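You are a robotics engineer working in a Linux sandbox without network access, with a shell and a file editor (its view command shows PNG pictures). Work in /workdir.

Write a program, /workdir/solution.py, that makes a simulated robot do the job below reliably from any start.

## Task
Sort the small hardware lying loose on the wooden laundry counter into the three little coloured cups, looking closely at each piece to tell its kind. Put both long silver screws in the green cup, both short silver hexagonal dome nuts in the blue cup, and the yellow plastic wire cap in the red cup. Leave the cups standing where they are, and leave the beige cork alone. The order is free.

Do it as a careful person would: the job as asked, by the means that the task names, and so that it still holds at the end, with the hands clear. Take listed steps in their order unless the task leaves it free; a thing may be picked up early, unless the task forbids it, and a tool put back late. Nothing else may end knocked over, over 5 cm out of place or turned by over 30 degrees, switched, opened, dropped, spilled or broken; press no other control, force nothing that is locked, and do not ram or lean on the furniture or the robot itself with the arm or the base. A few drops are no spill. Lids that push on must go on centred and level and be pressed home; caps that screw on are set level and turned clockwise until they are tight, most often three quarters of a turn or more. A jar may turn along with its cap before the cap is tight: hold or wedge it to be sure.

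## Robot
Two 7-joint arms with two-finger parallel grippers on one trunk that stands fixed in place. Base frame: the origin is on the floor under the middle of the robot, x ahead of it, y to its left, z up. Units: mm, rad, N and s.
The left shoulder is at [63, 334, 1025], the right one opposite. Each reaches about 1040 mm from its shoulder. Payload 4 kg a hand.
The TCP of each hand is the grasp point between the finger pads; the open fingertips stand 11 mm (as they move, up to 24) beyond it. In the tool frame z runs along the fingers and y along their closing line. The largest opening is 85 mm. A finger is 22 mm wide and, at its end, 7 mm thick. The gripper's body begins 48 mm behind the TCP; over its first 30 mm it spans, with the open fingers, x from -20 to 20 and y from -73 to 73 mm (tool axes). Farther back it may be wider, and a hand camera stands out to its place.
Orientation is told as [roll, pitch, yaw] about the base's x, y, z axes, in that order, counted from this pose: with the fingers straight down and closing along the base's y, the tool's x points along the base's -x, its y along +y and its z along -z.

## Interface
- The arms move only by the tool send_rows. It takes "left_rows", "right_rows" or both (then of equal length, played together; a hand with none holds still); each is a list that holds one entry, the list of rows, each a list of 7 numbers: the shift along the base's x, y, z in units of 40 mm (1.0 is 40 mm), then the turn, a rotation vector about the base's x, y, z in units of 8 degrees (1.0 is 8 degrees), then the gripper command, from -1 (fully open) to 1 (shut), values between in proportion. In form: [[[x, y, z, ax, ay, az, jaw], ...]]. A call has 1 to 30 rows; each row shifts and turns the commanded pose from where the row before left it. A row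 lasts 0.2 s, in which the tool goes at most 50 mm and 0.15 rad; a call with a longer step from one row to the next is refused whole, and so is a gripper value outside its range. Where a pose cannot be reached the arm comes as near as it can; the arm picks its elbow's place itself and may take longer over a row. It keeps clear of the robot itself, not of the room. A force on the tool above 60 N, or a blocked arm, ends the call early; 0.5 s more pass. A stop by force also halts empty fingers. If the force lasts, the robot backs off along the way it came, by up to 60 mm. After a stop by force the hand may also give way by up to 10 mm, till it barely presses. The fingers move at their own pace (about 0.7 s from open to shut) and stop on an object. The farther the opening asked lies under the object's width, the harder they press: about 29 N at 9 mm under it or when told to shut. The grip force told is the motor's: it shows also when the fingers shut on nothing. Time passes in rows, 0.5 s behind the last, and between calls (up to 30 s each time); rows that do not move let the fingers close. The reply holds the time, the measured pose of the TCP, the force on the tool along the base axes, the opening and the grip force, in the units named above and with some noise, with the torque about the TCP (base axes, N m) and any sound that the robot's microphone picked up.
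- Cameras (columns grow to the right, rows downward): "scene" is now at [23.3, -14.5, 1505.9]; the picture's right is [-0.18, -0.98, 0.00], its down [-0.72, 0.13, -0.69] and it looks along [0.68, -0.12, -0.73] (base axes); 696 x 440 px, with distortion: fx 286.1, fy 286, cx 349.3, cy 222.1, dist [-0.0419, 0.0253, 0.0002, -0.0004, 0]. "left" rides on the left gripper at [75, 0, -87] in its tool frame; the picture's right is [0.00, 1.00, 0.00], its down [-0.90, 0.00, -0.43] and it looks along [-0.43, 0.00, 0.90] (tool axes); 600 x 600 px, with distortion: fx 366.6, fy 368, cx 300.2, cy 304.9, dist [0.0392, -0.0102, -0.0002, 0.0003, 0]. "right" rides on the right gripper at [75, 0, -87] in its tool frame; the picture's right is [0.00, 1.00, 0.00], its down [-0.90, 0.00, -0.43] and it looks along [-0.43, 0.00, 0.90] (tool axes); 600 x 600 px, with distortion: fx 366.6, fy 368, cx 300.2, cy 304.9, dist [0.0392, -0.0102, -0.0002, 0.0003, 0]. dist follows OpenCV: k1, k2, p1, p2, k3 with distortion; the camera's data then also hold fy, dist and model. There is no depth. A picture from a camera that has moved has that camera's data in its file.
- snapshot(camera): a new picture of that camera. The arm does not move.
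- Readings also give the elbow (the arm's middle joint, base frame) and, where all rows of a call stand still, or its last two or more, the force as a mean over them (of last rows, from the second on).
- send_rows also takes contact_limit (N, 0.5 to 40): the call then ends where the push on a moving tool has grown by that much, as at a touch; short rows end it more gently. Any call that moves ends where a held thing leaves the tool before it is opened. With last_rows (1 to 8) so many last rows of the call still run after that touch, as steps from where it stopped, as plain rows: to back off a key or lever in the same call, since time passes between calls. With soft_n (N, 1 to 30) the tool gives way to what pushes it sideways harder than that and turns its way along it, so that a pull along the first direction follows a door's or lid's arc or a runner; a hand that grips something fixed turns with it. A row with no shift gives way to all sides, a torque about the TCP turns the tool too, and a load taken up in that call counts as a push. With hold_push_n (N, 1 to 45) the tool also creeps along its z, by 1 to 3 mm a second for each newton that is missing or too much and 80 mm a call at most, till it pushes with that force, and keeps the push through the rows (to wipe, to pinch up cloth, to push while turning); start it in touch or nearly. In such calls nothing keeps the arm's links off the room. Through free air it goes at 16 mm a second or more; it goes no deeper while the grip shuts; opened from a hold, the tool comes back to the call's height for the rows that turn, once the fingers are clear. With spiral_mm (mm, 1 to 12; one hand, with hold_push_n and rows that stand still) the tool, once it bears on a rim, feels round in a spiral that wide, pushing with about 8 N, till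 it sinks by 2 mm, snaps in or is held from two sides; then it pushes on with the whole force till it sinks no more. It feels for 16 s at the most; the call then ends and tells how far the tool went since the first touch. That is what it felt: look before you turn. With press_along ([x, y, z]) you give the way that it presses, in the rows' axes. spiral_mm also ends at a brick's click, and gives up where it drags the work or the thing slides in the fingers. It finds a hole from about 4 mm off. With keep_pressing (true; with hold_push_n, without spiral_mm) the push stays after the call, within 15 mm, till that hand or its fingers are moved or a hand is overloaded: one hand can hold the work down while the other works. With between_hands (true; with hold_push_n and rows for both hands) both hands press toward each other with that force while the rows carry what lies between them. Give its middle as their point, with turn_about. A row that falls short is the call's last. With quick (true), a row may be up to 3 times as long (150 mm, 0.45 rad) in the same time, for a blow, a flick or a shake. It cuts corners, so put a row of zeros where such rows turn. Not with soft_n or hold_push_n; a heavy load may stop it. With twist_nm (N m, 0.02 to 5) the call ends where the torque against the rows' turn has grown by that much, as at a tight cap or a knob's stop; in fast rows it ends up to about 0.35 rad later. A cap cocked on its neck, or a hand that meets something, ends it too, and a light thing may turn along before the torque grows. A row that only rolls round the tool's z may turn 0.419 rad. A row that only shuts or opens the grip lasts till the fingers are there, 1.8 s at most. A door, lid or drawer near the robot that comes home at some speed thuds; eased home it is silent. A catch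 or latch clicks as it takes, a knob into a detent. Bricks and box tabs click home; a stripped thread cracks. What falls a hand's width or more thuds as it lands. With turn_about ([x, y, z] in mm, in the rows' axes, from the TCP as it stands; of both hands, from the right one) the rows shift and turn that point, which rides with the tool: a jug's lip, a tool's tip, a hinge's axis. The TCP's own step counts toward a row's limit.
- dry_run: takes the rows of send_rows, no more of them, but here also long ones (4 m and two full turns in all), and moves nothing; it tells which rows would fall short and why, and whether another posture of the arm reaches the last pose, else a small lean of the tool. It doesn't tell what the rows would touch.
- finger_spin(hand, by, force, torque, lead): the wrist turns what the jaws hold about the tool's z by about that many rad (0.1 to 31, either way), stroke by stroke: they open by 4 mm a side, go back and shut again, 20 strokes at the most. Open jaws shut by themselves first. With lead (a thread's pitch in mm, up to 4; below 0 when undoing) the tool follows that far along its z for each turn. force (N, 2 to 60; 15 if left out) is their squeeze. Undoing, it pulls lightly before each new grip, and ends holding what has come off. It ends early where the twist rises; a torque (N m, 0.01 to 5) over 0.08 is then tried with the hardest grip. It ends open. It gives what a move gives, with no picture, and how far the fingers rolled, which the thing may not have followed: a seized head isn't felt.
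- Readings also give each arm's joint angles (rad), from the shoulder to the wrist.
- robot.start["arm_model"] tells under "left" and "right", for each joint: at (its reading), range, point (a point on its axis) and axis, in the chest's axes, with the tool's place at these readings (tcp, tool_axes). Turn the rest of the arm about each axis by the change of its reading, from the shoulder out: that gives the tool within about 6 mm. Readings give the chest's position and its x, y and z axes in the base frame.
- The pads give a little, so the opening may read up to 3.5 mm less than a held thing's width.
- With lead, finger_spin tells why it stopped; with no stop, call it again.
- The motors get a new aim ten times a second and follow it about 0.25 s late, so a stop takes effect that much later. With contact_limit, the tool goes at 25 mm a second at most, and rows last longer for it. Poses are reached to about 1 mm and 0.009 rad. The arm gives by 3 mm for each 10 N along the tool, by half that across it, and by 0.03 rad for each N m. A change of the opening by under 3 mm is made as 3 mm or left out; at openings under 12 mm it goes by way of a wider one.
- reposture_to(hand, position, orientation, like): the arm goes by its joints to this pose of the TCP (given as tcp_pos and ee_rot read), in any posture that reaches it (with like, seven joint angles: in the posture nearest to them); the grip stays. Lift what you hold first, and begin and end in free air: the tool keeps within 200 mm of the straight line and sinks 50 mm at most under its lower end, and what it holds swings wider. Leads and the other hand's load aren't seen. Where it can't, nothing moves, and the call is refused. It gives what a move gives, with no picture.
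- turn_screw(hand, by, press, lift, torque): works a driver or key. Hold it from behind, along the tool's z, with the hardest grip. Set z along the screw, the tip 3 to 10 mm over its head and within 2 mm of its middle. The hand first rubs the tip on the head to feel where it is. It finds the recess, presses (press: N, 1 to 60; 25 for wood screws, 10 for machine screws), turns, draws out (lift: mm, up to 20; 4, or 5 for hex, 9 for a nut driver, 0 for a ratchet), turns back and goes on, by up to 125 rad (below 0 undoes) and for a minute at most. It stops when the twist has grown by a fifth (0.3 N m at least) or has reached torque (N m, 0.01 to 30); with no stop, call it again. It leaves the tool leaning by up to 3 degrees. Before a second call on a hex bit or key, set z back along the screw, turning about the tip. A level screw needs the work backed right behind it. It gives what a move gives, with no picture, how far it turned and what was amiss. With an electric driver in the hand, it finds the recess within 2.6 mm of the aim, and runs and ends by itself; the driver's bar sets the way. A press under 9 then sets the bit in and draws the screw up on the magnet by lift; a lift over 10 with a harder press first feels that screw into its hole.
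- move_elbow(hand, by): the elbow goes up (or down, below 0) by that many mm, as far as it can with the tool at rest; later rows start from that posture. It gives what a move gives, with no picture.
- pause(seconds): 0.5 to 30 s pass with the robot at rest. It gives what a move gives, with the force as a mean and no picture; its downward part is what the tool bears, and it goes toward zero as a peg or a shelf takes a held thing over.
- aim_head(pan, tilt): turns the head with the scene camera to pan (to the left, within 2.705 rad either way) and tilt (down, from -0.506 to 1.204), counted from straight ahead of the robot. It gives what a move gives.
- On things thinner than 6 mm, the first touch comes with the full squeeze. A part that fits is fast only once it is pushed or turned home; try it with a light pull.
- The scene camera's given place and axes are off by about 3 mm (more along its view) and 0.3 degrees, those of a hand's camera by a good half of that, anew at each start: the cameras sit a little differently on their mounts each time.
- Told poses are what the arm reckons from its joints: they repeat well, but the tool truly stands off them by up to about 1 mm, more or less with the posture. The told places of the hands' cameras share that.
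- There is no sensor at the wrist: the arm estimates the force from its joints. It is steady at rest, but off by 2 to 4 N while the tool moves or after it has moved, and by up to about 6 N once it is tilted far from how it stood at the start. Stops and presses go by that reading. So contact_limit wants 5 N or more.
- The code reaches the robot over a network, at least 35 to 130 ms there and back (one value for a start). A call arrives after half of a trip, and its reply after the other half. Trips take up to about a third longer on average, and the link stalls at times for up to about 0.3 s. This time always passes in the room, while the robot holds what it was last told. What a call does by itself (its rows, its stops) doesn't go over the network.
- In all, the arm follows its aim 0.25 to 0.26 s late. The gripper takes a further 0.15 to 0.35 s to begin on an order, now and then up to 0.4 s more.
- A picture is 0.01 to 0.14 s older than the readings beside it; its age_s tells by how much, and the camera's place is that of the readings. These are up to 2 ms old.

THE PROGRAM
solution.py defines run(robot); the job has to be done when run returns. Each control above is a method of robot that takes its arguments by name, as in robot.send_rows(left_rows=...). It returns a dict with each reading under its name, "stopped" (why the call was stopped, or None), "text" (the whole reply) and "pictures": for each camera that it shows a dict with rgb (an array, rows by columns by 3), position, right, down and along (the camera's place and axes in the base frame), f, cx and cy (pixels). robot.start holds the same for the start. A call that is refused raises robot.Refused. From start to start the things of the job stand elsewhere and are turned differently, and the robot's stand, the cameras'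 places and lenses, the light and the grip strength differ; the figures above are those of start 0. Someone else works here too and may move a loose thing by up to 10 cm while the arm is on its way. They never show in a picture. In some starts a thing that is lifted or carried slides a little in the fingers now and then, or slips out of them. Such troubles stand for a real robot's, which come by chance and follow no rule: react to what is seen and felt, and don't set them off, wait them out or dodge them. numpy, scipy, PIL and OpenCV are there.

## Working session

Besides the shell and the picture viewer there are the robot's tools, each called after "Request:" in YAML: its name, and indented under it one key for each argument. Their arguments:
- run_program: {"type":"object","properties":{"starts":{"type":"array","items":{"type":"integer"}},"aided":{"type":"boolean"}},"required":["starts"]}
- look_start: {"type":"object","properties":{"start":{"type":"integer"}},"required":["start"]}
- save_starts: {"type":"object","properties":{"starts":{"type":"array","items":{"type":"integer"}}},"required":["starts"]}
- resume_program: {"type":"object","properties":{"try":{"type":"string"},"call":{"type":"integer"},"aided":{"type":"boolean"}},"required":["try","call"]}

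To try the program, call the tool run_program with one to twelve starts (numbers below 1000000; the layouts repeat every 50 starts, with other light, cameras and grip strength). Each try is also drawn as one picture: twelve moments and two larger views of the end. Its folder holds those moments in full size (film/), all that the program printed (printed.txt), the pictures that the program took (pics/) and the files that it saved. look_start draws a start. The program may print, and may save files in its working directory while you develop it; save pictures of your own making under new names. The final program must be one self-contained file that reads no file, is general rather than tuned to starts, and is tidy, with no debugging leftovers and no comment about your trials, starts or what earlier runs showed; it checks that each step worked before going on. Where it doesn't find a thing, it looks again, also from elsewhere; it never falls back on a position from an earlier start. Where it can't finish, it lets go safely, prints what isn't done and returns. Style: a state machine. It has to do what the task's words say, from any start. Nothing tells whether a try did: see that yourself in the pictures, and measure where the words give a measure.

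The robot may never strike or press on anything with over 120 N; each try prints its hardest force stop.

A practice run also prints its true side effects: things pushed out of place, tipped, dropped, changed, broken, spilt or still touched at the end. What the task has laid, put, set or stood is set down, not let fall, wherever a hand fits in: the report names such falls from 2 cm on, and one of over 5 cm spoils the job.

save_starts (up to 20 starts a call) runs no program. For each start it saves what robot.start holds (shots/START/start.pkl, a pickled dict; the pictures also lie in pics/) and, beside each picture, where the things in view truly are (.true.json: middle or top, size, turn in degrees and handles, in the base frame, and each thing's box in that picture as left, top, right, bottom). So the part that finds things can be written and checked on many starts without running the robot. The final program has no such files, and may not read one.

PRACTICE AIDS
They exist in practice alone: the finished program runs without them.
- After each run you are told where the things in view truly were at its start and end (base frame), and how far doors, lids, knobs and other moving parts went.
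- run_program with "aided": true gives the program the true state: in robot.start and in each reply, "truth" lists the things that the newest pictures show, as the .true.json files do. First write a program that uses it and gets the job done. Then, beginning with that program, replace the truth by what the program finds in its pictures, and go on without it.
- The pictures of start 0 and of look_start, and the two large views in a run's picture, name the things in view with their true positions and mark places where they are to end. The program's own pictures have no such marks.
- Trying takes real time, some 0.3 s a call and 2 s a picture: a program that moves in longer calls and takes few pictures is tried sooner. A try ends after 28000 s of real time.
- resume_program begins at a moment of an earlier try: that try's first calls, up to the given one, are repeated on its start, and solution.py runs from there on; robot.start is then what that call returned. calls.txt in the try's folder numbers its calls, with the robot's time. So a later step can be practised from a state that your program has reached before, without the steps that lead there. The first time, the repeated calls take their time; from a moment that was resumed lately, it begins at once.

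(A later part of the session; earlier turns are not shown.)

Request:
run_program:
  starts: [30,31,32,33,34,35,36,37,38,39]

```text
start 30: the program ran to its end; ended at 254 s after 146 calls; force stops 0; side effects: none; picture: runs/032_start30/film.png
truly, at the start (base frame, mm): wood screw middle [727.0, -237.0, 903.0], turned -37.0 degrees; muffin cup middle [641.0, -212.0, 916.0], turned 47.0 degrees; wood screw middle [505.0, -133.0, 903.0], turned -60.0 degrees; cap nut middle [774.0, -244.0, 906.0], turned -7.0 degrees; muffin cup middle [806.0, -143.0, 916.0], turned -142.0 degrees; cap nut middle [497.0, -83.0, 906.0], turned 110.0 degrees; wire cap middle [536.0, -213.0, 911.0], turned 105.0 degrees; muffin cup middle [567.0, -118.0, 916.0], turned -89.0 degrees; cork middle [660.0, 211.0, 915.0], turned 90.0 degrees; empty root soda can middle [560.0, -510.0, 961.0], turned 120.0 degrees; nuts drawer middle [349.0, -623.0, 1162.0], slid to 0.0 (shut 0.0, open 100.0); shelf pins drawer middle [349.0, -623.0, 1229.0], slid to 0.0 (shut 0.0, open 100.0); empty lime fizz can middle [560.0, -600.0, 961.0], turned 90.0 degrees
truly, at the end (base frame, mm): muffin cup middle [641.0, -212.0, 916.0], turned 47.0 degrees; muffin cup middle [806.0, -143.0, 916.0], turned -142.0 degrees; wire cap middle [568.0, -117.0, 915.0], turned 117.0 degrees; muffin cup middle [567.0, -118.0, 916.0], turned -90.0 degrees; cap nut middle [315.0, -600.0, 1155.0], turned -177.0 degrees; felt pad middle [315.0, -600.0, 1283.0], turned 177.0 degrees; felt pad middle [383.0, -600.0, 1283.0], turned 178.0 degrees; shelf pins drawer middle [349.0, -623.0, 1229.0], slid to 0.0 (shut 0.0, open 100.0); felt pad middle [349.0, -618.0, 1283.0], turned 179.0 degrees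; nuts drawer middle [349.0, -623.0, 1162.0], slid to 0.0 (shut 0.0, open 100.0); door bumper middle [196.0, -600.0, 1153.0], turned 178.0 degrees; wire caps drawer middle [230.0, -623.0, 1229.0], slid to 0.0 (shut 0.0, open 100.0); felt pads drawer middle [349.0, -623.0, 1295.0], slid to 0.0 (shut 0.0, open 100.0); bumpers drawer middle [230.0, -623.0, 1162.0], slid to 0.0 (shut 0.0, open 100.0); knobs drawer middle [230.0, -623.0, 1295.0], slid to 0.0 (shut 0.0, open 100.0); screws drawer middle [349.0, -623.0, 1362.0], slid to 0.0 (shut 0.0, open 100.0)
truly, parts that move: nuts drawer slides from 0 (shut) to 100 (open) mm: 0 at the start, 0 to 0 on the way, 0 at the end; shelf pins drawer slides from 0 (shut) to 100 (open) mm: 0 at the start, 0 to 0 on the way, 0 at the end; wire caps drawer slides from 0 (shut) to 100 (open) mm: 0 at the start, 0 to 0 on the way, 0 at the end; left minus contact slides from 0 (shut) to 4 (open) mm: -0 at the start, -0 to -0 on the way, -0 at the end; right minus contact slides from 0 (shut) to 4 (open) mm: -0 at the start, -0 to -0 on the way, -0 at the end; peg drawer slides from 0 (shut) to 450 (open) mm: 0 at the start, 0 to 0 on the way, 0 at the end; iron heat dial turns from 0 (shut) to 270 (open) degrees: 0 at the start, 0 to 0 on the way, 0 at the end; felt pads drawer slides from 0 (shut) to 100 (open) mm: 0 at the start, 0 to 0 on the way, 0 at the end
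All five pieces are in their cups.

start 31: the program ran to its end; ended at 259 s after 150 calls; force stops 0; side effects: none; picture: runs/032_start31/film.png
truly, at the start (base frame, mm): wood screw middle [649.0, -409.0, 903.0], turned -24.0 degrees; muffin cup middle [719.0, -297.0, 916.0], turned 138.0 degrees; wood screw middle [479.0, 8.0, 903.0], turned 70.0 degrees; cap nut middle [799.0, -470.0, 906.0], turned 136.0 degrees; muffin cup middle [718.0, -129.0, 916.0], turned -108.0 degrees; cap nut middle [602.0, 18.0, 906.0], turned -5.0 degrees; wire cap middle [504.0, 144.0, 911.0], turned 162.0 degrees; muffin cup middle [682.0, -14.0, 916.0], turned -90.0 degrees; empty root soda can middle [560.0, -510.0, 961.0], turned 120.0 degrees; cork middle [660.0, 95.0, 915.0], turned 90.0 degrees; nuts drawer middle [349.0, -623.0, 1162.0], slid to 0.0 (shut 0.0, open 100.0); empty lime fizz can middle [560.0, -600.0, 961.0], turned 90.0 degrees
truly, at the end (base frame, mm): muffin cup middle [719.0, -297.0, 916.0], turned 138.0 degrees; wood screw middle [720.0, -294.0, 909.0], turned 94.0 degrees; muffin cup middle [719.0, -129.0, 916.0], turned -107.0 degrees; cap nut middle [716.0, -129.0, 910.0], turned -12.0 degrees; wire cap middle [687.0, -17.0, 915.0], turned 160.0 degrees; muffin cup middle [682.0, -14.0, 916.0], turned -90.0 degrees; cap nut middle [315.0, -600.0, 1155.0], turned -177.0 degrees; felt pad middle [315.0, -600.0, 1283.0], turned 177.0 degrees; felt pad middle [383.0, -600.0, 1283.0], turned 178.0 degrees; shelf pins drawer middle [349.0, -623.0, 1229.0], slid to 0.0 (shut 0.0, open 100.0); felt pad middle [349.0, -618.0, 1283.0], turned 179.0 degrees; nuts drawer middle [349.0, -623.0, 1162.0], slid to 0.0 (shut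 0.0, open 100.0); wire caps drawer middle [230.0, -623.0, 1229.0], slid to 0.0 (shut 0.0, open 100.0); felt pads drawer middle [349.0, -623.0, 1295.0], slid to 0.0 (shut 0.0, open 100.0); bumpers drawer middle [230.0, -623.0, 1162.0], slid to 0.0 (shut 0.0, open 100.0); knobs drawer middle [230.0, -623.0, 1295.0], slid to 0.0 (shut 0.0, open 100.0)
truly, parts that move: nuts drawer slides from 0 (shut) to 100 (open) mm: 0 at the start, 0 to 0 on the way, 0 at the end; shelf pins drawer slides from 0 (shut) to 100 (open) mm: 0 at the start, 0 to 0 on the way, 0 at the end; wire caps drawer slides from 0 (shut) to 100 (open) mm: 0 at the start, 0 to 0 on the way, 0 at the end; left minus contact slides from 0 (shut) to 4 (open) mm: -0 at the start, -0 to -0 on the way, -0 at the end; right minus contact slides from 0 (shut) to 4 (open) mm: -0 at the start, -0 to -0 on the way, -0 at the end; peg drawer slides from 0 (shut) to 450 (open) mm: 0 at the start, 0 to 0 on the way, 0 at the end; iron heat dial turns from 0 (shut) to 270 (open) degrees: 0 at the start, 0 to 0 on the way, 0 at the end; felt pads drawer slides from 0 (shut) to 100 (open) mm: 0 at the start, 0 to 0 on the way, 0 at the end
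All five pieces are in their cups.

start 32: the program ran to its end; ended at 264 s after 150 calls; force stops 0; side effects: none; picture: runs/032_start32/film.png
truly, at the start (base frame, mm): wood screw middle [529.0, -236.0, 903.0], turned -23.0 degrees; muffin cup middle [898.0, -228.0, 916.0], turned 27.0 degrees; wood screw middle [732.0, -137.0, 903.0], turned -32.0 degrees; cap nut middle [557.0, -395.0, 906.0], turned -161.0 degrees; muffin cup middle [864.0, -84.0, 916.0], turned -111.0 degrees; cap nut middle [584.0, 152.0, 906.0], turned 6.0 degrees; wire cap middle [652.0, 113.0, 911.0], turned -151.0 degrees; muffin cup middle [749.0, 58.0, 916.0], turned -165.0 degrees; cork middle [710.0, 211.0, 915.0], turned 90.0 degrees; nuts drawer middle [399.0, -623.0, 1162.0], slid to 0.0 (shut 0.0, open 100.0); empty root soda can middle [610.0, -510.0, 961.0], turned 120.0 degrees
truly, at the end (base frame, mm): muffin cup middle [898.0, -228.0, 916.0], turned 27.0 degrees; wood screw middle [898.0, -227.0, 907.0], turned -67.0 degrees; muffin cup middle [864.0, -84.0, 916.0], turned -111.0 degrees; cap nut middle [869.0, -81.0, 910.0], turned -27.0 degrees; wire cap middle [762.0, 53.0, 917.0], turned -149.0 degrees; muffin cup middle [749.0, 58.0, 916.0], turned -165.0 degrees; spare drawer knob middle [314.0, -600.0, 1292.0], turned 175.0 degrees; door bumper middle [246.0, -600.0, 1153.0], turned 178.0 degrees; wire caps drawer middle [280.0, -623.0, 1229.0], slid to 0.0 (shut 0.0, open 100.0); bumpers drawer middle [280.0, -623.0, 1162.0], slid to 0.0 (shut 0.0, open 100.0); knobs drawer middle [280.0, -623.0, 1295.0], slid to 0.0 (shut 0.0, open 100.0); shelf pins drawer middle [399.0, -623.0, 1229.0], slid to 0.0 (shut 0.0, open 100.0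); felt pad middle [399.0, -618.0, 1283.0], turned 179.0 degrees; nuts drawer middle [399.0, -623.0, 1162.0], slid to 0.0 (shut 0.0, open 100.0); felt pads drawer middle [399.0, -623.0, 1295.0], slid to 0.0 (shut 0.0, open 100.0); wall plugs drawer middle [280.0, -623.0, 1362.0], slid to 0.0 (shut 0.0, open 100.0)
truly, parts that move: nuts drawer slides from 0 (shut) to 100 (open) mm: 0 at the start, 0 to 0 on the way, 0 at the end; wednesday morning slider slides from 0 (shut) to 42 (open) mm: 0 at the start, 0 to 0 on the way, 0 at the end; wire caps drawer slides from 0 (shut) to 100 (open) mm: 0 at the start, 0 to 0 on the way, 0 at the end; bumpers drawer slides from 0 (shut) to 100 (open) mm: 0 at the start, 0 to 0 on the way, 0 at the end; knobs drawer slides from 0 (shut) to 100 (open) mm: 0 at the start, 0 to 0 on the way, 0 at the end; shelf pins drawer slides from 0 (shut) to 100 (open) mm: 0 at the start, 0 to 0 on the way, 0 at the end; felt pads drawer slides from 0 (shut) to 100 (open) mm: 0 at the start, 0 to 0 on the way, 0 at the end; left minus contact slides from 0 (shut) to 4 (open) mm: -0 at the start, -0 to -0 on the way, -0 at the end
All five pieces are in their cups.

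start 33: the program ran to its end; ended at 292 s after 163 calls; force stops 0; side effects: none; picture: runs/032_start33/film.png
truly, at the start (base frame, mm): wood screw middle [456.0, -85.0, 903.0], turned -121.0 degrees; muffin cup middle [756.0, -312.0, 916.0], turned -133.0 degrees; wood screw middle [423.0, -158.0, 903.0], turned -118.0 degrees; cap nut middle [775.0, -477.0, 906.0], turned -87.0 degrees; muffin cup middle [791.0, -154.0, 916.0], turned 114.0 degrees; cap nut middle [572.0, -73.0, 906.0], turned 43.0 degrees; wire cap middle [630.0, -251.0, 911.0], turned -107.0 degrees; muffin cup middle [660.0, -96.0, 916.0], turned 137.0 degrees; cork middle [659.0, 130.0, 915.0], turned 90.0 degrees; shelf pins drawer middle [299.0, -673.0, 1229.0], slid to 0.0 (shut 0.0, open 100.0); nuts drawer middle [299.0, -673.0, 1162.0], slid to 0.0 (shut 0.0, open 100.0)
truly, at the end (base frame, mm): wood screw middle [757.0, -314.0, 908.0], turned -93.0 degrees; muffin cup middle [756.0, -312.0, 916.0], turned -133.0 degrees; wood screw middle [753.0, -311.0, 913.0], turned 138.0 degrees; muffin cup middle [791.0, -154.0, 916.0], turned 114.0 degrees; cap nut middle [800.0, -154.0, 910.0], turned 121.0 degrees; wire cap middle [660.0, -94.0, 915.0], turned -83.0 degrees; muffin cup middle [660.0, -96.0, 916.0], turned 137.0 degrees; shelf pin middle [333.0, -650.0, 1217.0], turned 177.0 degrees; felt pad middle [333.0, -650.0, 1283.0], turned 178.0 degrees; cap nut middle [265.0, -650.0, 1155.0], turned -177.0 degrees; shelf pins drawer middle [299.0, -673.0, 1229.0], slid to 0.0 (shut 0.0, open 100.0); nuts drawer middle [299.0, -673.0, 1162.0], slid to 0.0 (shut 0.0, open 100.0); felt pads drawer middle [299.0, -673.0, 1295.0], slid to 0.0 (shut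 0.0, open 100.0); bumpers drawer middle [180.0, -673.0, 1162.0], slid to 0.0 (shut 0.0, open 100.0); empty root soda can middle [510.0, -560.0, 961.0], turned 120.0 degrees; empty lime fizz can middle [510.0, -650.0, 961.0], turned 90.0 degrees
truly, parts that move: shelf pins drawer slides from 0 (shut) to 100 (open) mm: 0 at the start, 0 to 0 on the way, 0 at the end; nuts drawer slides from 0 (shut) to 100 (open) mm: 0 at the start, 0 to 0 on the way, 0 at the end; felt pads drawer slides from 0 (shut) to 100 (open) mm: 0 at the start, 0 to 0 on the way, 0 at the end; bumpers drawer slides from 0 (shut) to 100 (open) mm: 0 at the start, 0 to 0 on the way, 0 at the end; left minus contact slides from 0 (shut) to 4 (open) mm: -0 at the start, -0 to -0 on the way, -0 at the end; right minus contact slides from 0 (shut) to 4 (open) mm: -0 at the start, -0 to -0 on the way, -0 at the end; peg drawer slides from 0 (shut) to 450 (open) mm: 0 at the start, 0 to 0 on the way, 0 at the end; iron heat dial turns from 0 (shut) to 270 (open) degrees: 0 at the start, 0 to 0 on the way, 0 at the end
carry: stopped in row 14 (right hand): the held thing left the tool; the commanded pose is now the measured one
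All five pieces are in their cups.

start 34: the program ran to its end; ended at 256 s after 146 calls; force stops 0; side effects: none; picture: runs/032_start34/film.png
truly, at the start (base frame, mm): wood screw middle [691.0, -186.0, 903.0], turned 174.0 degrees; muffin cup middle [716.0, -380.0, 916.0], turned 172.0 degrees; wood screw middle [655.0, -276.0, 903.0], turned -98.0 degrees; cap nut middle [535.0, -418.0, 906.0], turned 66.0 degrees; muffin cup middle [759.0, -210.0, 916.0], turned -163.0 degrees; cap nut middle [561.0, 224.0, 906.0], turned 80.0 degrees; wire cap middle [574.0, -246.0, 911.0], turned 153.0 degrees; muffin cup middle [663.0, -39.0, 916.0], turned -9.0 degrees; cork middle [660.0, 133.0, 915.0], turned 90.0 degrees; nuts drawer middle [349.0, -622.0, 1162.0], slid to 0.0 (shut 0.0, open 100.0); empty root soda can middle [560.0, -510.0, 961.0], turned 120.0 degrees; empty lime fizz can middle [560.0, -600.0, 961.0], turned 90.0 degrees
truly, at the end (base frame, mm): muffin cup middle [716.0, -380.0, 916.0], turned 172.0 degrees; cap nut middle [771.0, -211.0, 914.0], turned 98.0 degrees; muffin cup middle [759.0, -210.0, 916.0], turned -163.0 degrees; cap nut middle [757.0, -211.0, 910.0], turned 41.0 degrees; wire cap middle [665.0, -38.0, 915.0], turned 161.0 degrees; muffin cup middle [663.0, -39.0, 916.0], turned -9.0 degrees; shelf pin middle [383.0, -600.0, 1217.0], turned 177.0 degrees; shelf pins drawer middle [349.0, -622.0, 1229.0], slid to 0.0 (shut 0.0, open 100.0); nuts drawer middle [349.0, -622.0, 1162.0], slid to 0.0 (shut 0.0, open 100.0); felt pads drawer middle [349.0, -622.0, 1295.0], slid to 0.0 (shut 0.0, open 100.0); magnets drawer middle [112.0, -623.0, 1162.0], slid to 0.0 (shut 0.0, open 100.0); empty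 root soda can middle [560.0, -510.0, 961.0], turned 120.0 degrees; empty lime fizz can middle [560.0, -600.0, 961.0], turned 90.0 degrees; wednesday morning slider middle [272.0, -681.0, 935.0], slid to 0.0 (shut 0.0, open 42.0); tuesday evening slider middle [170.0, -681.0, 967.0], slid to 0.0 (shut 0.0, open 42.0)
truly, parts that move: nuts drawer slides from 0 (shut) to 100 (open) mm: 0 at the start, 0 to 0 on the way, 0 at the end; shelf pins drawer slides from 0 (shut) to 100 (open) mm: 0 at the start, 0 to 0 on the way, 0 at the end; felt pads drawer slides from 0 (shut) to 100 (open) mm: 0 at the start, 0 to 0 on the way, 0 at the end; wednesday morning slider slides from 0 (shut) to 42 (open) mm: 0 at the start, 0 to 0 on the way, 0 at the end; left minus contact slides from 0 (shut) to 4 (open) mm: -0 at the start, -0 to -0 on the way, -0 at the end; right minus contact slides from 0 (shut) to 4 (open) mm: -0 at the start, -0 to -0 on the way, -0 at the end; peg drawer slides from 0 (shut) to 450 (open) mm: 0 at the start, 0 to 0 on the way, 0 at the end; iron heat dial turns from 0 (shut) to 270 (open) degrees: 0 at the start, 0 to 0 on the way, 0 at the end
All five pieces are in their cups.

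start 35: the program ran to its end; ended at 261 s after 146 calls; force stops 0; side effects: none; picture: runs/032_start35/film.png
truly, at the start (base frame, mm): wood screw middle [567.0, -297.0, 903.0], turned 8.0 degrees; muffin cup middle [765.0, -187.0, 916.0], turned 129.0 degrees; wood screw middle [531.0, -279.0, 903.0], turned -19.0 degrees; cap nut middle [489.0, -401.0, 906.0], turned -92.0 degrees; muffin cup middle [752.0, -66.0, 916.0], turned -48.0 degrees; cap nut middle [635.0, 222.0, 906.0], turned -103.0 degrees; wire cap middle [573.0, 152.0, 911.0], turned 27.0 degrees; muffin cup middle [630.0, 5.0, 916.0], turned -179.0 degrees; cork middle [609.0, 180.0, 915.0], turned 90.0 degrees; empty root soda can middle [560.0, -510.0, 961.0], turned 120.0 degrees; tumble dryer start button middle [484.0, 365.0, 760.0], slid to -0.0 (shut 0.0, open 2.0)
truly, at the end (base frame, mm): muffin cup middle [765.0, -187.0, 916.0], turned 129.0 degrees; cap nut middle [765.0, -62.0, 913.0], turned -63.0 degrees; muffin cup middle [752.0, -66.0, 916.0], turned -48.0 degrees; cap nut middle [752.0, -70.0, 910.0], turned -150.0 degrees; wire cap middle [620.0, -1.0, 916.0], turned -12.0 degrees; muffin cup middle [630.0, 5.0, 916.0], turned -179.0 degrees; shelf pins drawer middle [349.0, -622.0, 1229.0], slid to 0.0 (shut 0.0, open 100.0); nuts drawer middle [349.0, -622.0, 1162.0], slid to 0.0 (shut 0.0, open 100.0); felt pads drawer middle [349.0, -622.0, 1295.0], slid to 0.0 (shut 0.0, open 100.0); magnets drawer middle [112.0, -623.0, 1162.0], slid to 0.0 (shut 0.0, open 100.0); empty root soda can middle [560.0, -510.0, 961.0], turned 120.0 degrees; wednesday morning slider middle [272.0, -681.0, 935.0], slid to 0.0 (shut 0.0, open 42.0); empty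 lime fizz can middle [560.0, -600.0, 961.0], turned 90.0 degrees
truly, parts that move: tumble dryer start button slides from 0 (shut) to 2 (open) mm: -0 at the start, -0 to -0 on the way, -0 at the end; shelf pins drawer slides from 0 (shut) to 100 (open) mm: 0 at the start, 0 to 0 on the way, 0 at the end; nuts drawer slides from 0 (shut) to 100 (open) mm: 0 at the start, 0 to 0 on the way, 0 at the end; felt pads drawer slides from 0 (shut) to 100 (open) mm: 0 at the start, 0 to 0 on the way, 0 at the end; wednesday morning slider slides from 0 (shut) to 42 (open) mm: 0 at the start, 0 to 0 on the way, 0 at the end; left minus contact slides from 0 (shut) to 4 (open) mm: -0 at the start, -0 to -0 on the way, -0 at the end; right minus contact slides from 0 (shut) to 4 (open) mm: -0 at the start, -0 to -0 on the way, -0 at the end; peg drawer slides from 0 (shut) to 450 (open) mm: 0 at the start, 0 to 0 on the way, 0 at the end
All five pieces are in their cups.

start 36: the program ran to its end; ended at 241 s after 146 calls; force stops 0; side effects: none; picture: runs/032_start36/film.png
truly, at the start (base frame, mm): wood screw middle [556.0, -427.0, 903.0], turned 151.0 degrees; muffin cup middle [641.0, -383.0, 916.0], turned -147.0 degrees; wood screw middle [585.0, 6.0, 903.0], turned -98.0 degrees; cap nut middle [577.0, -162.0, 906.0], turned 69.0 degrees; muffin cup middle [728.0, -171.0, 916.0], turned -147.0 degrees; cap nut middle [737.0, -59.0, 906.0], turned -175.0 degrees; wire cap middle [508.0, -114.0, 911.0], turned -144.0 degrees; muffin cup middle [577.0, -65.0, 916.0], turned 27.0 degrees; nuts drawer middle [349.0, -672.0, 1162.0], slid to 0.0 (shut 0.0, open 100.0); empty root soda can middle [560.0, -560.0, 961.0], turned 120.0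 degrees; shelf pins drawer middle [349.0, -672.0, 1229.0], slid to 0.0 (shut 0.0, open 100.0); felt pad middle [315.0, -650.0, 1283.0], turned 177.0 degrees; felt pad middle [349.0, -668.0, 1283.0], turned 179.0 degrees; felt pads drawer middle [349.0, -672.0, 1295.0], slid to 0.0 (shut 0.0, open 100.0); spare drawer knob middle [264.0, -650.0, 1292.0], turned 175.0 degrees; cork middle [586.0, 130.0, 915.0], turned 90.0 degrees
truly, at the end (base frame, mm): muffin cup middle [641.0, -383.0, 916.0], turned -147.0 degrees; wood screw middle [641.0, -384.0, 908.0], turned -108.0 degrees; muffin cup middle [728.0, -170.0, 916.0], turned -148.0 degrees; wire cap middle [578.0, -64.0, 915.0], turned -144.0 degrees; muffin cup middle [577.0, -65.0, 916.0], turned 27.0 degrees; cap nut middle [315.0, -650.0, 1155.0], turned -177.0 degrees; door bumper middle [264.0, -650.0, 1153.0], turned 177.0 degrees; felt pad middle [383.0, -650.0, 1283.0], turned 178.0 degrees; shelf pins drawer middle [349.0, -672.0, 1229.0], slid to 0.0 (shut 0.0, open 100.0); nuts drawer middle [349.0, -672.0, 1162.0], slid to 0.0 (shut 0.0, open 100.0); wire caps drawer middle [230.0, -672.0, 1229.0], slid to 0.0 (shut 0.0, open 100.0); felt pads drawer middle [349.0, -672.0, 1295.0], slid to 0.0 (shut 0.0, open 100.0); bumpers drawer middle [230.0, -672.0, 1162.0], slid to 0.0 (shut 0.0, open 100.0); screws drawer middle [349.0, -672.0, 1362.0], slid to 0.0 (shut 0.0, open 100.0); empty root soda can middle [560.0, -560.0, 961.0], turned 120.0 degrees; monday morning slider middle [230.0, -731.0, 999.0], slid to 42.0 (shut 0.0, open 42.0)
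truly, parts that move: nuts drawer slides from 0 (shut) to 100 (open) mm: 0 at the start, 0 to 0 on the way, 0 at the end; shelf pins drawer slides from 0 (shut) to 100 (open) mm: 0 at the start, 0 to 0 on the way, 0 at the end; felt pads drawer slides from 0 (shut) to 100 (open) mm: 0 at the start, 0 to 0 on the way, 0 at the end; bumpers drawer slides from 0 (shut) to 100 (open) mm: 0 at the start, 0 to 0 on the way, 0 at the end; wire caps drawer slides from 0 (shut) to 100 (open) mm: 0 at the start, 0 to 0 on the way, 0 at the end; left minus contact slides from 0 (shut) to 4 (open) mm: -0 at the start, -0 to -0 on the way, -0 at the end; right minus contact slides from 0 (shut) to 4 (open) mm: -0 at the start, -0 to -0 on the way, -0 at the end; peg drawer slides from 0 (shut) to 450 (open) mm: 0 at the start, 0 to 0 on the way, 0 at the end
All five pieces are in their cups.

start 37: the program ran to its end; ended at 249 s after 146 calls; force stops 0; side effects: none; picture: runs/032_start37/film.png
truly, at the start (base frame, mm): wood screw middle [743.0, -372.0, 903.0], turned 121.0 degrees; muffin cup middle [869.0, -226.0, 916.0], turned 82.0 degrees; wood screw middle [623.0, -293.0, 903.0], turned -128.0 degrees; cap nut middle [545.0, -460.0, 906.0], turned 88.0 degrees; muffin cup middle [831.0, -61.0, 916.0], turned 151.0 degrees; cap nut middle [794.0, 21.0, 906.0], turned -57.0 degrees; wire cap middle [783.0, 102.0, 911.0], turned 38.0 degrees; muffin cup middle [685.0, -2.0, 916.0], turned -18.0 degrees; felt pad middle [433.0, -650.0, 1283.0], turned 178.0 degrees; spare drawer knob middle [314.0, -650.0, 1292.0], turned 175.0 degrees; nuts drawer middle [399.0, -672.0, 1162.0], slid to 0.0 (shut 0.0, open 100.0); shelf pins drawer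 middle [399.0, -672.0, 1229.0], slid to 0.0 (shut 0.0, open 100.0)
truly, at the end (base frame, mm): muffin cup middle [869.0, -226.0, 916.0], turned 82.0 degrees; cap nut middle [841.0, -52.0, 913.0], turned 175.0 degrees; muffin cup middle [831.0, -61.0, 916.0], turned 151.0 degrees; cap nut middle [836.0, -66.0, 910.0], turned -57.0 degrees; wire cap middle [689.0, -3.0, 915.0], turned 20.0 degrees; muffin cup middle [685.0, -2.0, 916.0], turned -18.0 degrees; cap nut middle [365.0, -650.0, 1155.0], turned -177.0 degrees; shelf pin middle [433.0, -650.0, 1217.0], turned 177.0 degrees; bumpers drawer middle [280.0, -672.0, 1162.0], slid to 0.0 (shut 0.0, open 100.0); shelf pins drawer middle [399.0, -672.0, 1229.0], slid to 0.0 (shut 0.0, open 100.0); nuts drawer middle [399.0, -672.0, 1162.0], slid to 0.0 (shut 0.0, open 100.0); felt pads drawer middle [399.0, -672.0, 1295.0], slid to 0.0 (shut 0.0, open 100.0); empty root soda can middle [610.0, -560.0, 961.0], turned 120.0 degrees
truly, parts that move: nuts drawer slides from 0 (shut) to 100 (open) mm: 0 at the start, 0 to 0 on the way, 0 at the end; shelf pins drawer slides from 0 (shut) to 100 (open) mm: 0 at the start, 0 to 0 on the way, 0 at the end; wire caps drawer slides from 0 (shut) to 100 (open) mm: 0 at the start, 0 to 0 on the way, 0 at the end; bumpers drawer slides from 0 (shut) to 100 (open) mm: 0 at the start, 0 to 0 on the way, 0 at the end; knobs drawer slides from 0 (shut) to 100 (open) mm: 0 at the start, 0 to 0 on the way, 0 at the end; felt pads drawer slides from 0 (shut) to 100 (open) mm: 0 at the start, 0 to 0 on the way, 0 at the end; left minus contact slides from 0 (shut) to 4 (open) mm: -0 at the start, -0 to -0 on the way, -0 at the end; right minus contact slides from 0 (shut) to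 4 (open) mm: -0 at the start, -0 to -0 on the way, -0 at the end
All five pieces are in their cups.

start 38: the program ran to its end; ended at 244 s after 146 calls; force stops 0; side effects: none; picture: runs/032_start38/film.png
truly, at the start (base frame, mm): wood screw middle [598.0, 38.0, 903.0], turned 130.0 degrees; muffin cup middle [566.0, -254.0, 916.0], turned -160.0 degrees; wood screw middle [483.0, -70.0, 903.0], turned 159.0 degrees; cap nut middle [757.0, -338.0, 906.0], turned -169.0 degrees; muffin cup middle [714.0, -131.0, 916.0], turned 12.0 degrees; cap nut middle [603.0, 257.0, 906.0], turned 129.0 degrees; wire cap middle [702.0, 142.0, 911.0], turned 147.0 degrees; muffin cup middle [609.0, -112.0, 916.0], turned -147.0 degrees; empty root soda can middle [560.0, -510.0, 961.0], turned 120.0 degrees; cork middle [689.0, 180.0, 915.0], turned 90.0 degrees
truly, at the end (base frame, mm): wood screw middle [567.0, -252.0, 908.0], turned 103.0 degrees; muffin cup middle [566.0, -254.0, 916.0], turned -160.0 degrees; wood screw middle [566.0, -257.0, 911.0], turned 82.0 degrees; cap nut middle [718.0, -118.0, 911.0], turned 92.0 degrees; muffin cup middle [714.0, -130.0, 916.0], turned 11.0 degrees; cap nut middle [718.0, -135.0, 910.0], turned 145.0 degrees; wire cap middle [609.0, -112.0, 915.0], turned 167.0 degrees; muffin cup middle [609.0, -112.0, 916.0], turned -147.0 degrees; shelf pins drawer middle [349.0, -622.0, 1229.0], slid to 0.0 (shut 0.0, open 100.0); nuts drawer middle [349.0, -622.0, 1162.0], slid to 0.0 (shut 0.0, open 100.0); magnets drawer middle [112.0, -623.0, 1162.0], slid to 0.0 (shut 0.0, open 100.0); empty root soda can middle [560.0, -510.0, 961.0], turned 120.0 degrees; wednesday morning slider middle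 [272.0, -681.0, 935.0], slid to 0.0 (shut 0.0, open 42.0); empty lime fizz can middle [560.0, -600.0, 961.0], turned 90.0 degrees; tuesday evening slider middle [170.0, -681.0, 967.0], slid to 0.0 (shut 0.0, open 42.0)
truly, parts that move: shelf pins drawer slides from 0 (shut) to 100 (open) mm: 0 at the start, 0 to 0 on the way, 0 at the end; nuts drawer slides from 0 (shut) to 100 (open) mm: 0 at the start, 0 to 0 on the way, 0 at the end; wednesday morning slider slides from 0 (shut) to 42 (open) mm: 0 at the start, 0 to 0 on the way, 0 at the end; left minus contact slides from 0 (shut) to 4 (open) mm: -0 at the start, -0 to -0 on the way, -0 at the end; right minus contact slides from 0 (shut) to 4 (open) mm: -0 at the start, -0 to -0 on the way, -0 at the end; peg drawer slides from 0 (shut) to 450 (open) mm: 0 at the start, 0 to 0 on the way, 0 at the end; iron heat dial turns from 0 (shut) to 270 (open) degrees: 0 at the start, 0 to 0 on the way, 0 at the end; tumble dryer start button slides from 0 (shut) to 2 (open) mm: -0 at the start, -0 to -0 on the way, -0 at the end
All five pieces are in their cups.

start 39: the program ran to its end; ended at 258 s after 146 calls; force stops 0; side effects: none; picture: runs/032_start39/film.png
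truly, at the start (base frame, mm): wood screw middle [487.0, -160.0, 903.0], turned 59.0 degrees; muffin cup middle [832.0, -167.0, 916.0], turned -79.0 degrees; wood screw middle [601.0, -8.0, 903.0], turned -77.0 degrees; cap nut middle [674.0, -419.0, 906.0], turned 152.0 degrees; muffin cup middle [772.0, -65.0, 916.0], turned -178.0 degrees; cap nut middle [477.0, 54.0, 906.0], turned 88.0 degrees; wire cap middle [630.0, 146.0, 911.0], turned -104.0 degrees; muffin cup middle [605.0, 88.0, 916.0], turned -1.0 degrees; empty root soda can middle [560.0, -510.0, 961.0], turned 120.0 degrees; shelf pin middle [383.0, -600.0, 1217.0], turned 177.0 degrees; cap nut middle [315.0, -600.0, 1155.0], turned -177.0 degrees; shelf pin middle [315.0, -600.0, 1217.0], turned 176.0 degrees; felt pad middle [383.0, -600.0, 1283.0], turned 178.0 degrees; nuts drawer middle [349.0, -622.0, 1162.0], slid to 0.0 (shut 0.0, open 100.0); cork middle [660.0, 265.0, 915.0], turned 90.0 degrees
truly, at the end (base frame, mm): muffin cup middle [832.0, -167.0, 916.0], turned -79.0 degrees; wood screw middle [833.0, -166.0, 911.0], turned -76.0 degrees; cap nut middle [779.0, -53.0, 913.0], turned -100.0 degrees; muffin cup middle [772.0, -65.0, 916.0], turned -178.0 degrees; cap nut middle [776.0, -67.0, 910.0], turned 80.0 degrees; wire cap middle [607.0, 88.0, 915.0], turned -179.0 degrees; muffin cup middle [605.0, 88.0, 916.0], turned -1.0 degrees; shelf pins drawer middle [349.0, -622.0, 1229.0], slid to 0.0 (shut 0.0, open 100.0); nuts drawer middle [349.0, -622.0, 1162.0], slid to 0.0 (shut 0.0, open 100.0); magnets drawer middle [112.0, -623.0, 1162.0], slid to 0.0 (shut 0.0, open 100.0); empty root soda can middle [560.0, -510.0, 961.0], turned 120.0 degrees; empty lime fizz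 can middle [560.0, -600.0, 961.0], turned 90.0 degrees
truly, parts that move: nuts drawer slides from 0 (shut) to 100 (open) mm: 0 at the start, 0 to 0 on the way, 0 at the end; shelf pins drawer slides from 0 (shut) to 100 (open) mm: 0 at the start, 0 to 0 on the way, 0 at the end; wire caps drawer slides from 0 (shut) to 100 (open) mm: 0 at the start, 0 to 0 on the way, 0 at the end; felt pads drawer slides from 0 (shut) to 100 (open) mm: 0 at the start, 0 to 0 on the way, 0 at the end; left minus contact slides from 0 (shut) to 4 (open) mm: -0 at the start, -0 to -0 on the way, -0 at the end; right minus contact slides from 0 (shut) to 4 (open) mm: -0 at the start, -0 to -0 on the way, -0 at the end; peg drawer slides from 0 (shut) to 450 (open) mm: 0 at the start, 0 to 0 on the way, 0 at the end; iron heat dial turns from 0 (shut) to 270 (open) degrees: 0 at the start, 0 to 0 on the way, 0 at the end
All five pieces are in their cups.
```

```bash
cd /workdir && python3 verify.py 'runs/032*'
```

```text
runs/032_start30 | All five pieces are in their cups.
runs/032_start31 | All five pieces are in their cups.
runs/032_start32 | All five pieces are in their cups.
runs/032_start33 | carry: stopped in row 14 (right hand): the held thing left the tool; the commanded pose is now the measured one / All five pieces are in their cups.
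runs/032_start34 | All five pieces are in their cups.
runs/032_start35 | All five pieces are in their cups.
runs/032_start36 | All five pieces are in their cups.
runs/032_start37 | All five pieces are in their cups.
runs/032_start38 | All five pieces are in their cups.
runs/032_start39 | All five pieces are in their cups.
```

View /workdir/v/verify.png

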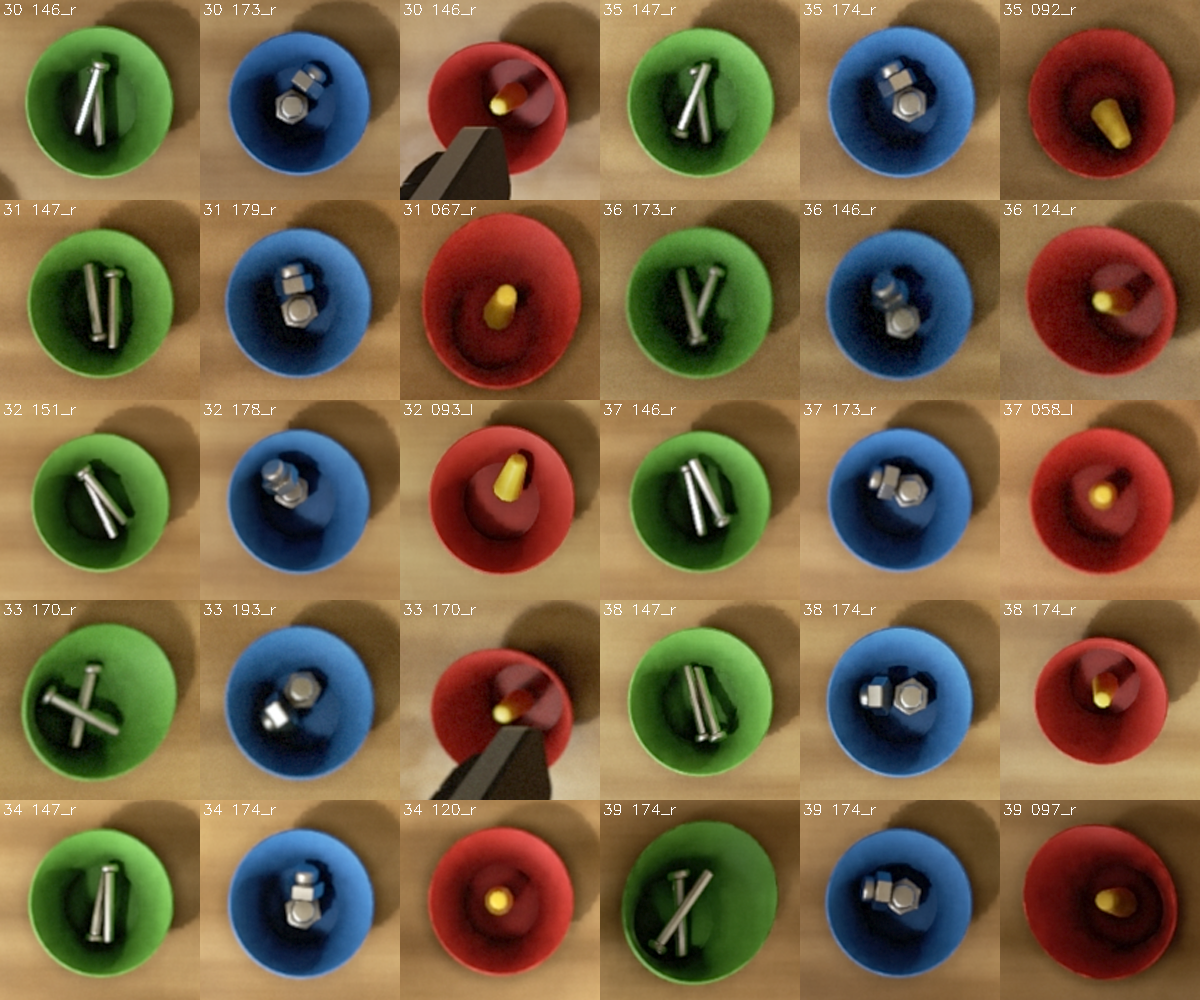

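View /workdir/runs/032_start33/film.png

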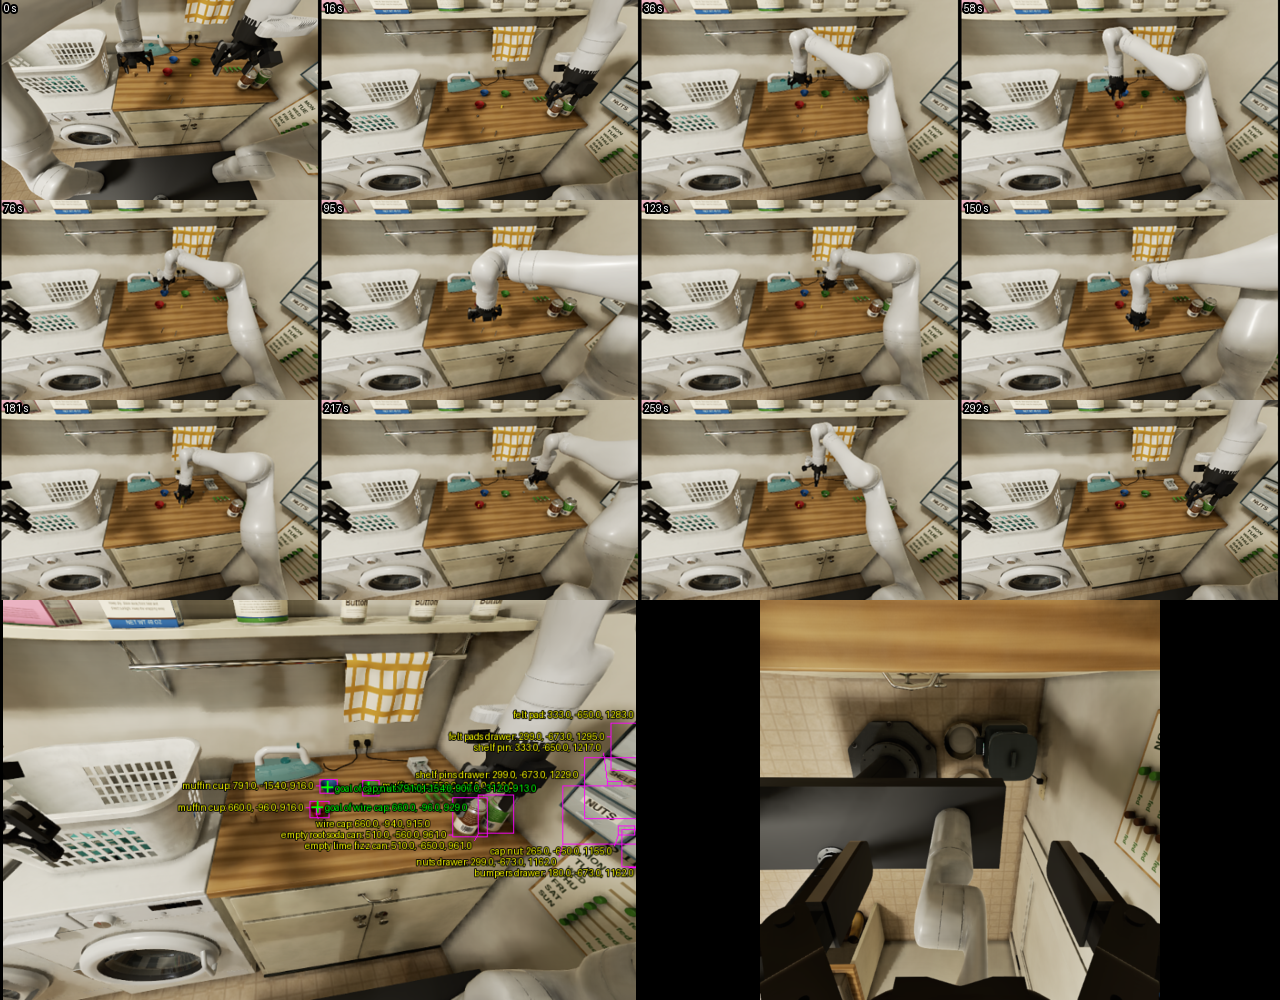

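```bash
cd /workdir && grep -n -i -E "left the|stopp" runs/032_start33/calls.txt | cut -c1-200 | head -20; head -3 runs/032_start33/calls.txt | cut -c1-200; ls runs/032_start33/pics | grep png | tr '\n' ' '
```

```text
1 7.2 s reposture_to
2 14.9 s reposture_to
3 16.1 s aim_head
000_left.png 000_right.png 000_scene.png 006_scene.png 008_right.png 011_right.png 013_right.png 016_right.png 018_right.png 021_right.png 023_right.png 026_right.png 029_right.png 031_right.png 035_right.png 046_right.png 049_right.png 053_right.png 057_right.png 059_right.png 062_right.png 066_right.png 076_right.png 079_right.png 083_right.png 086_right.png 089_right.png 091_right.png 095_right.png 104_right.png 107_right.png 111_right.png 114_right.png 117_right.png 119_right.png 123_right.png 132_right.png 135_right.png 138_right.png 142_right.png 144_right.png 146_right.png 150_right.png 166_right.png 168_right.png 170_right.png 174_right.png 183_right.png 186_right.png 189_right.png 193_right.png 
```

```bash
cd /workdir && python3 -c "
import cv2,numpy as np
ims=[cv2.resize(cv2.imread(f'runs/032_start33/pics/{n}_right.png'),(400,400)) for n in (150,166,174)]
cv2.imwrite('v/a.png',np.hstack(ims))"
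```

```text
(no output)
```

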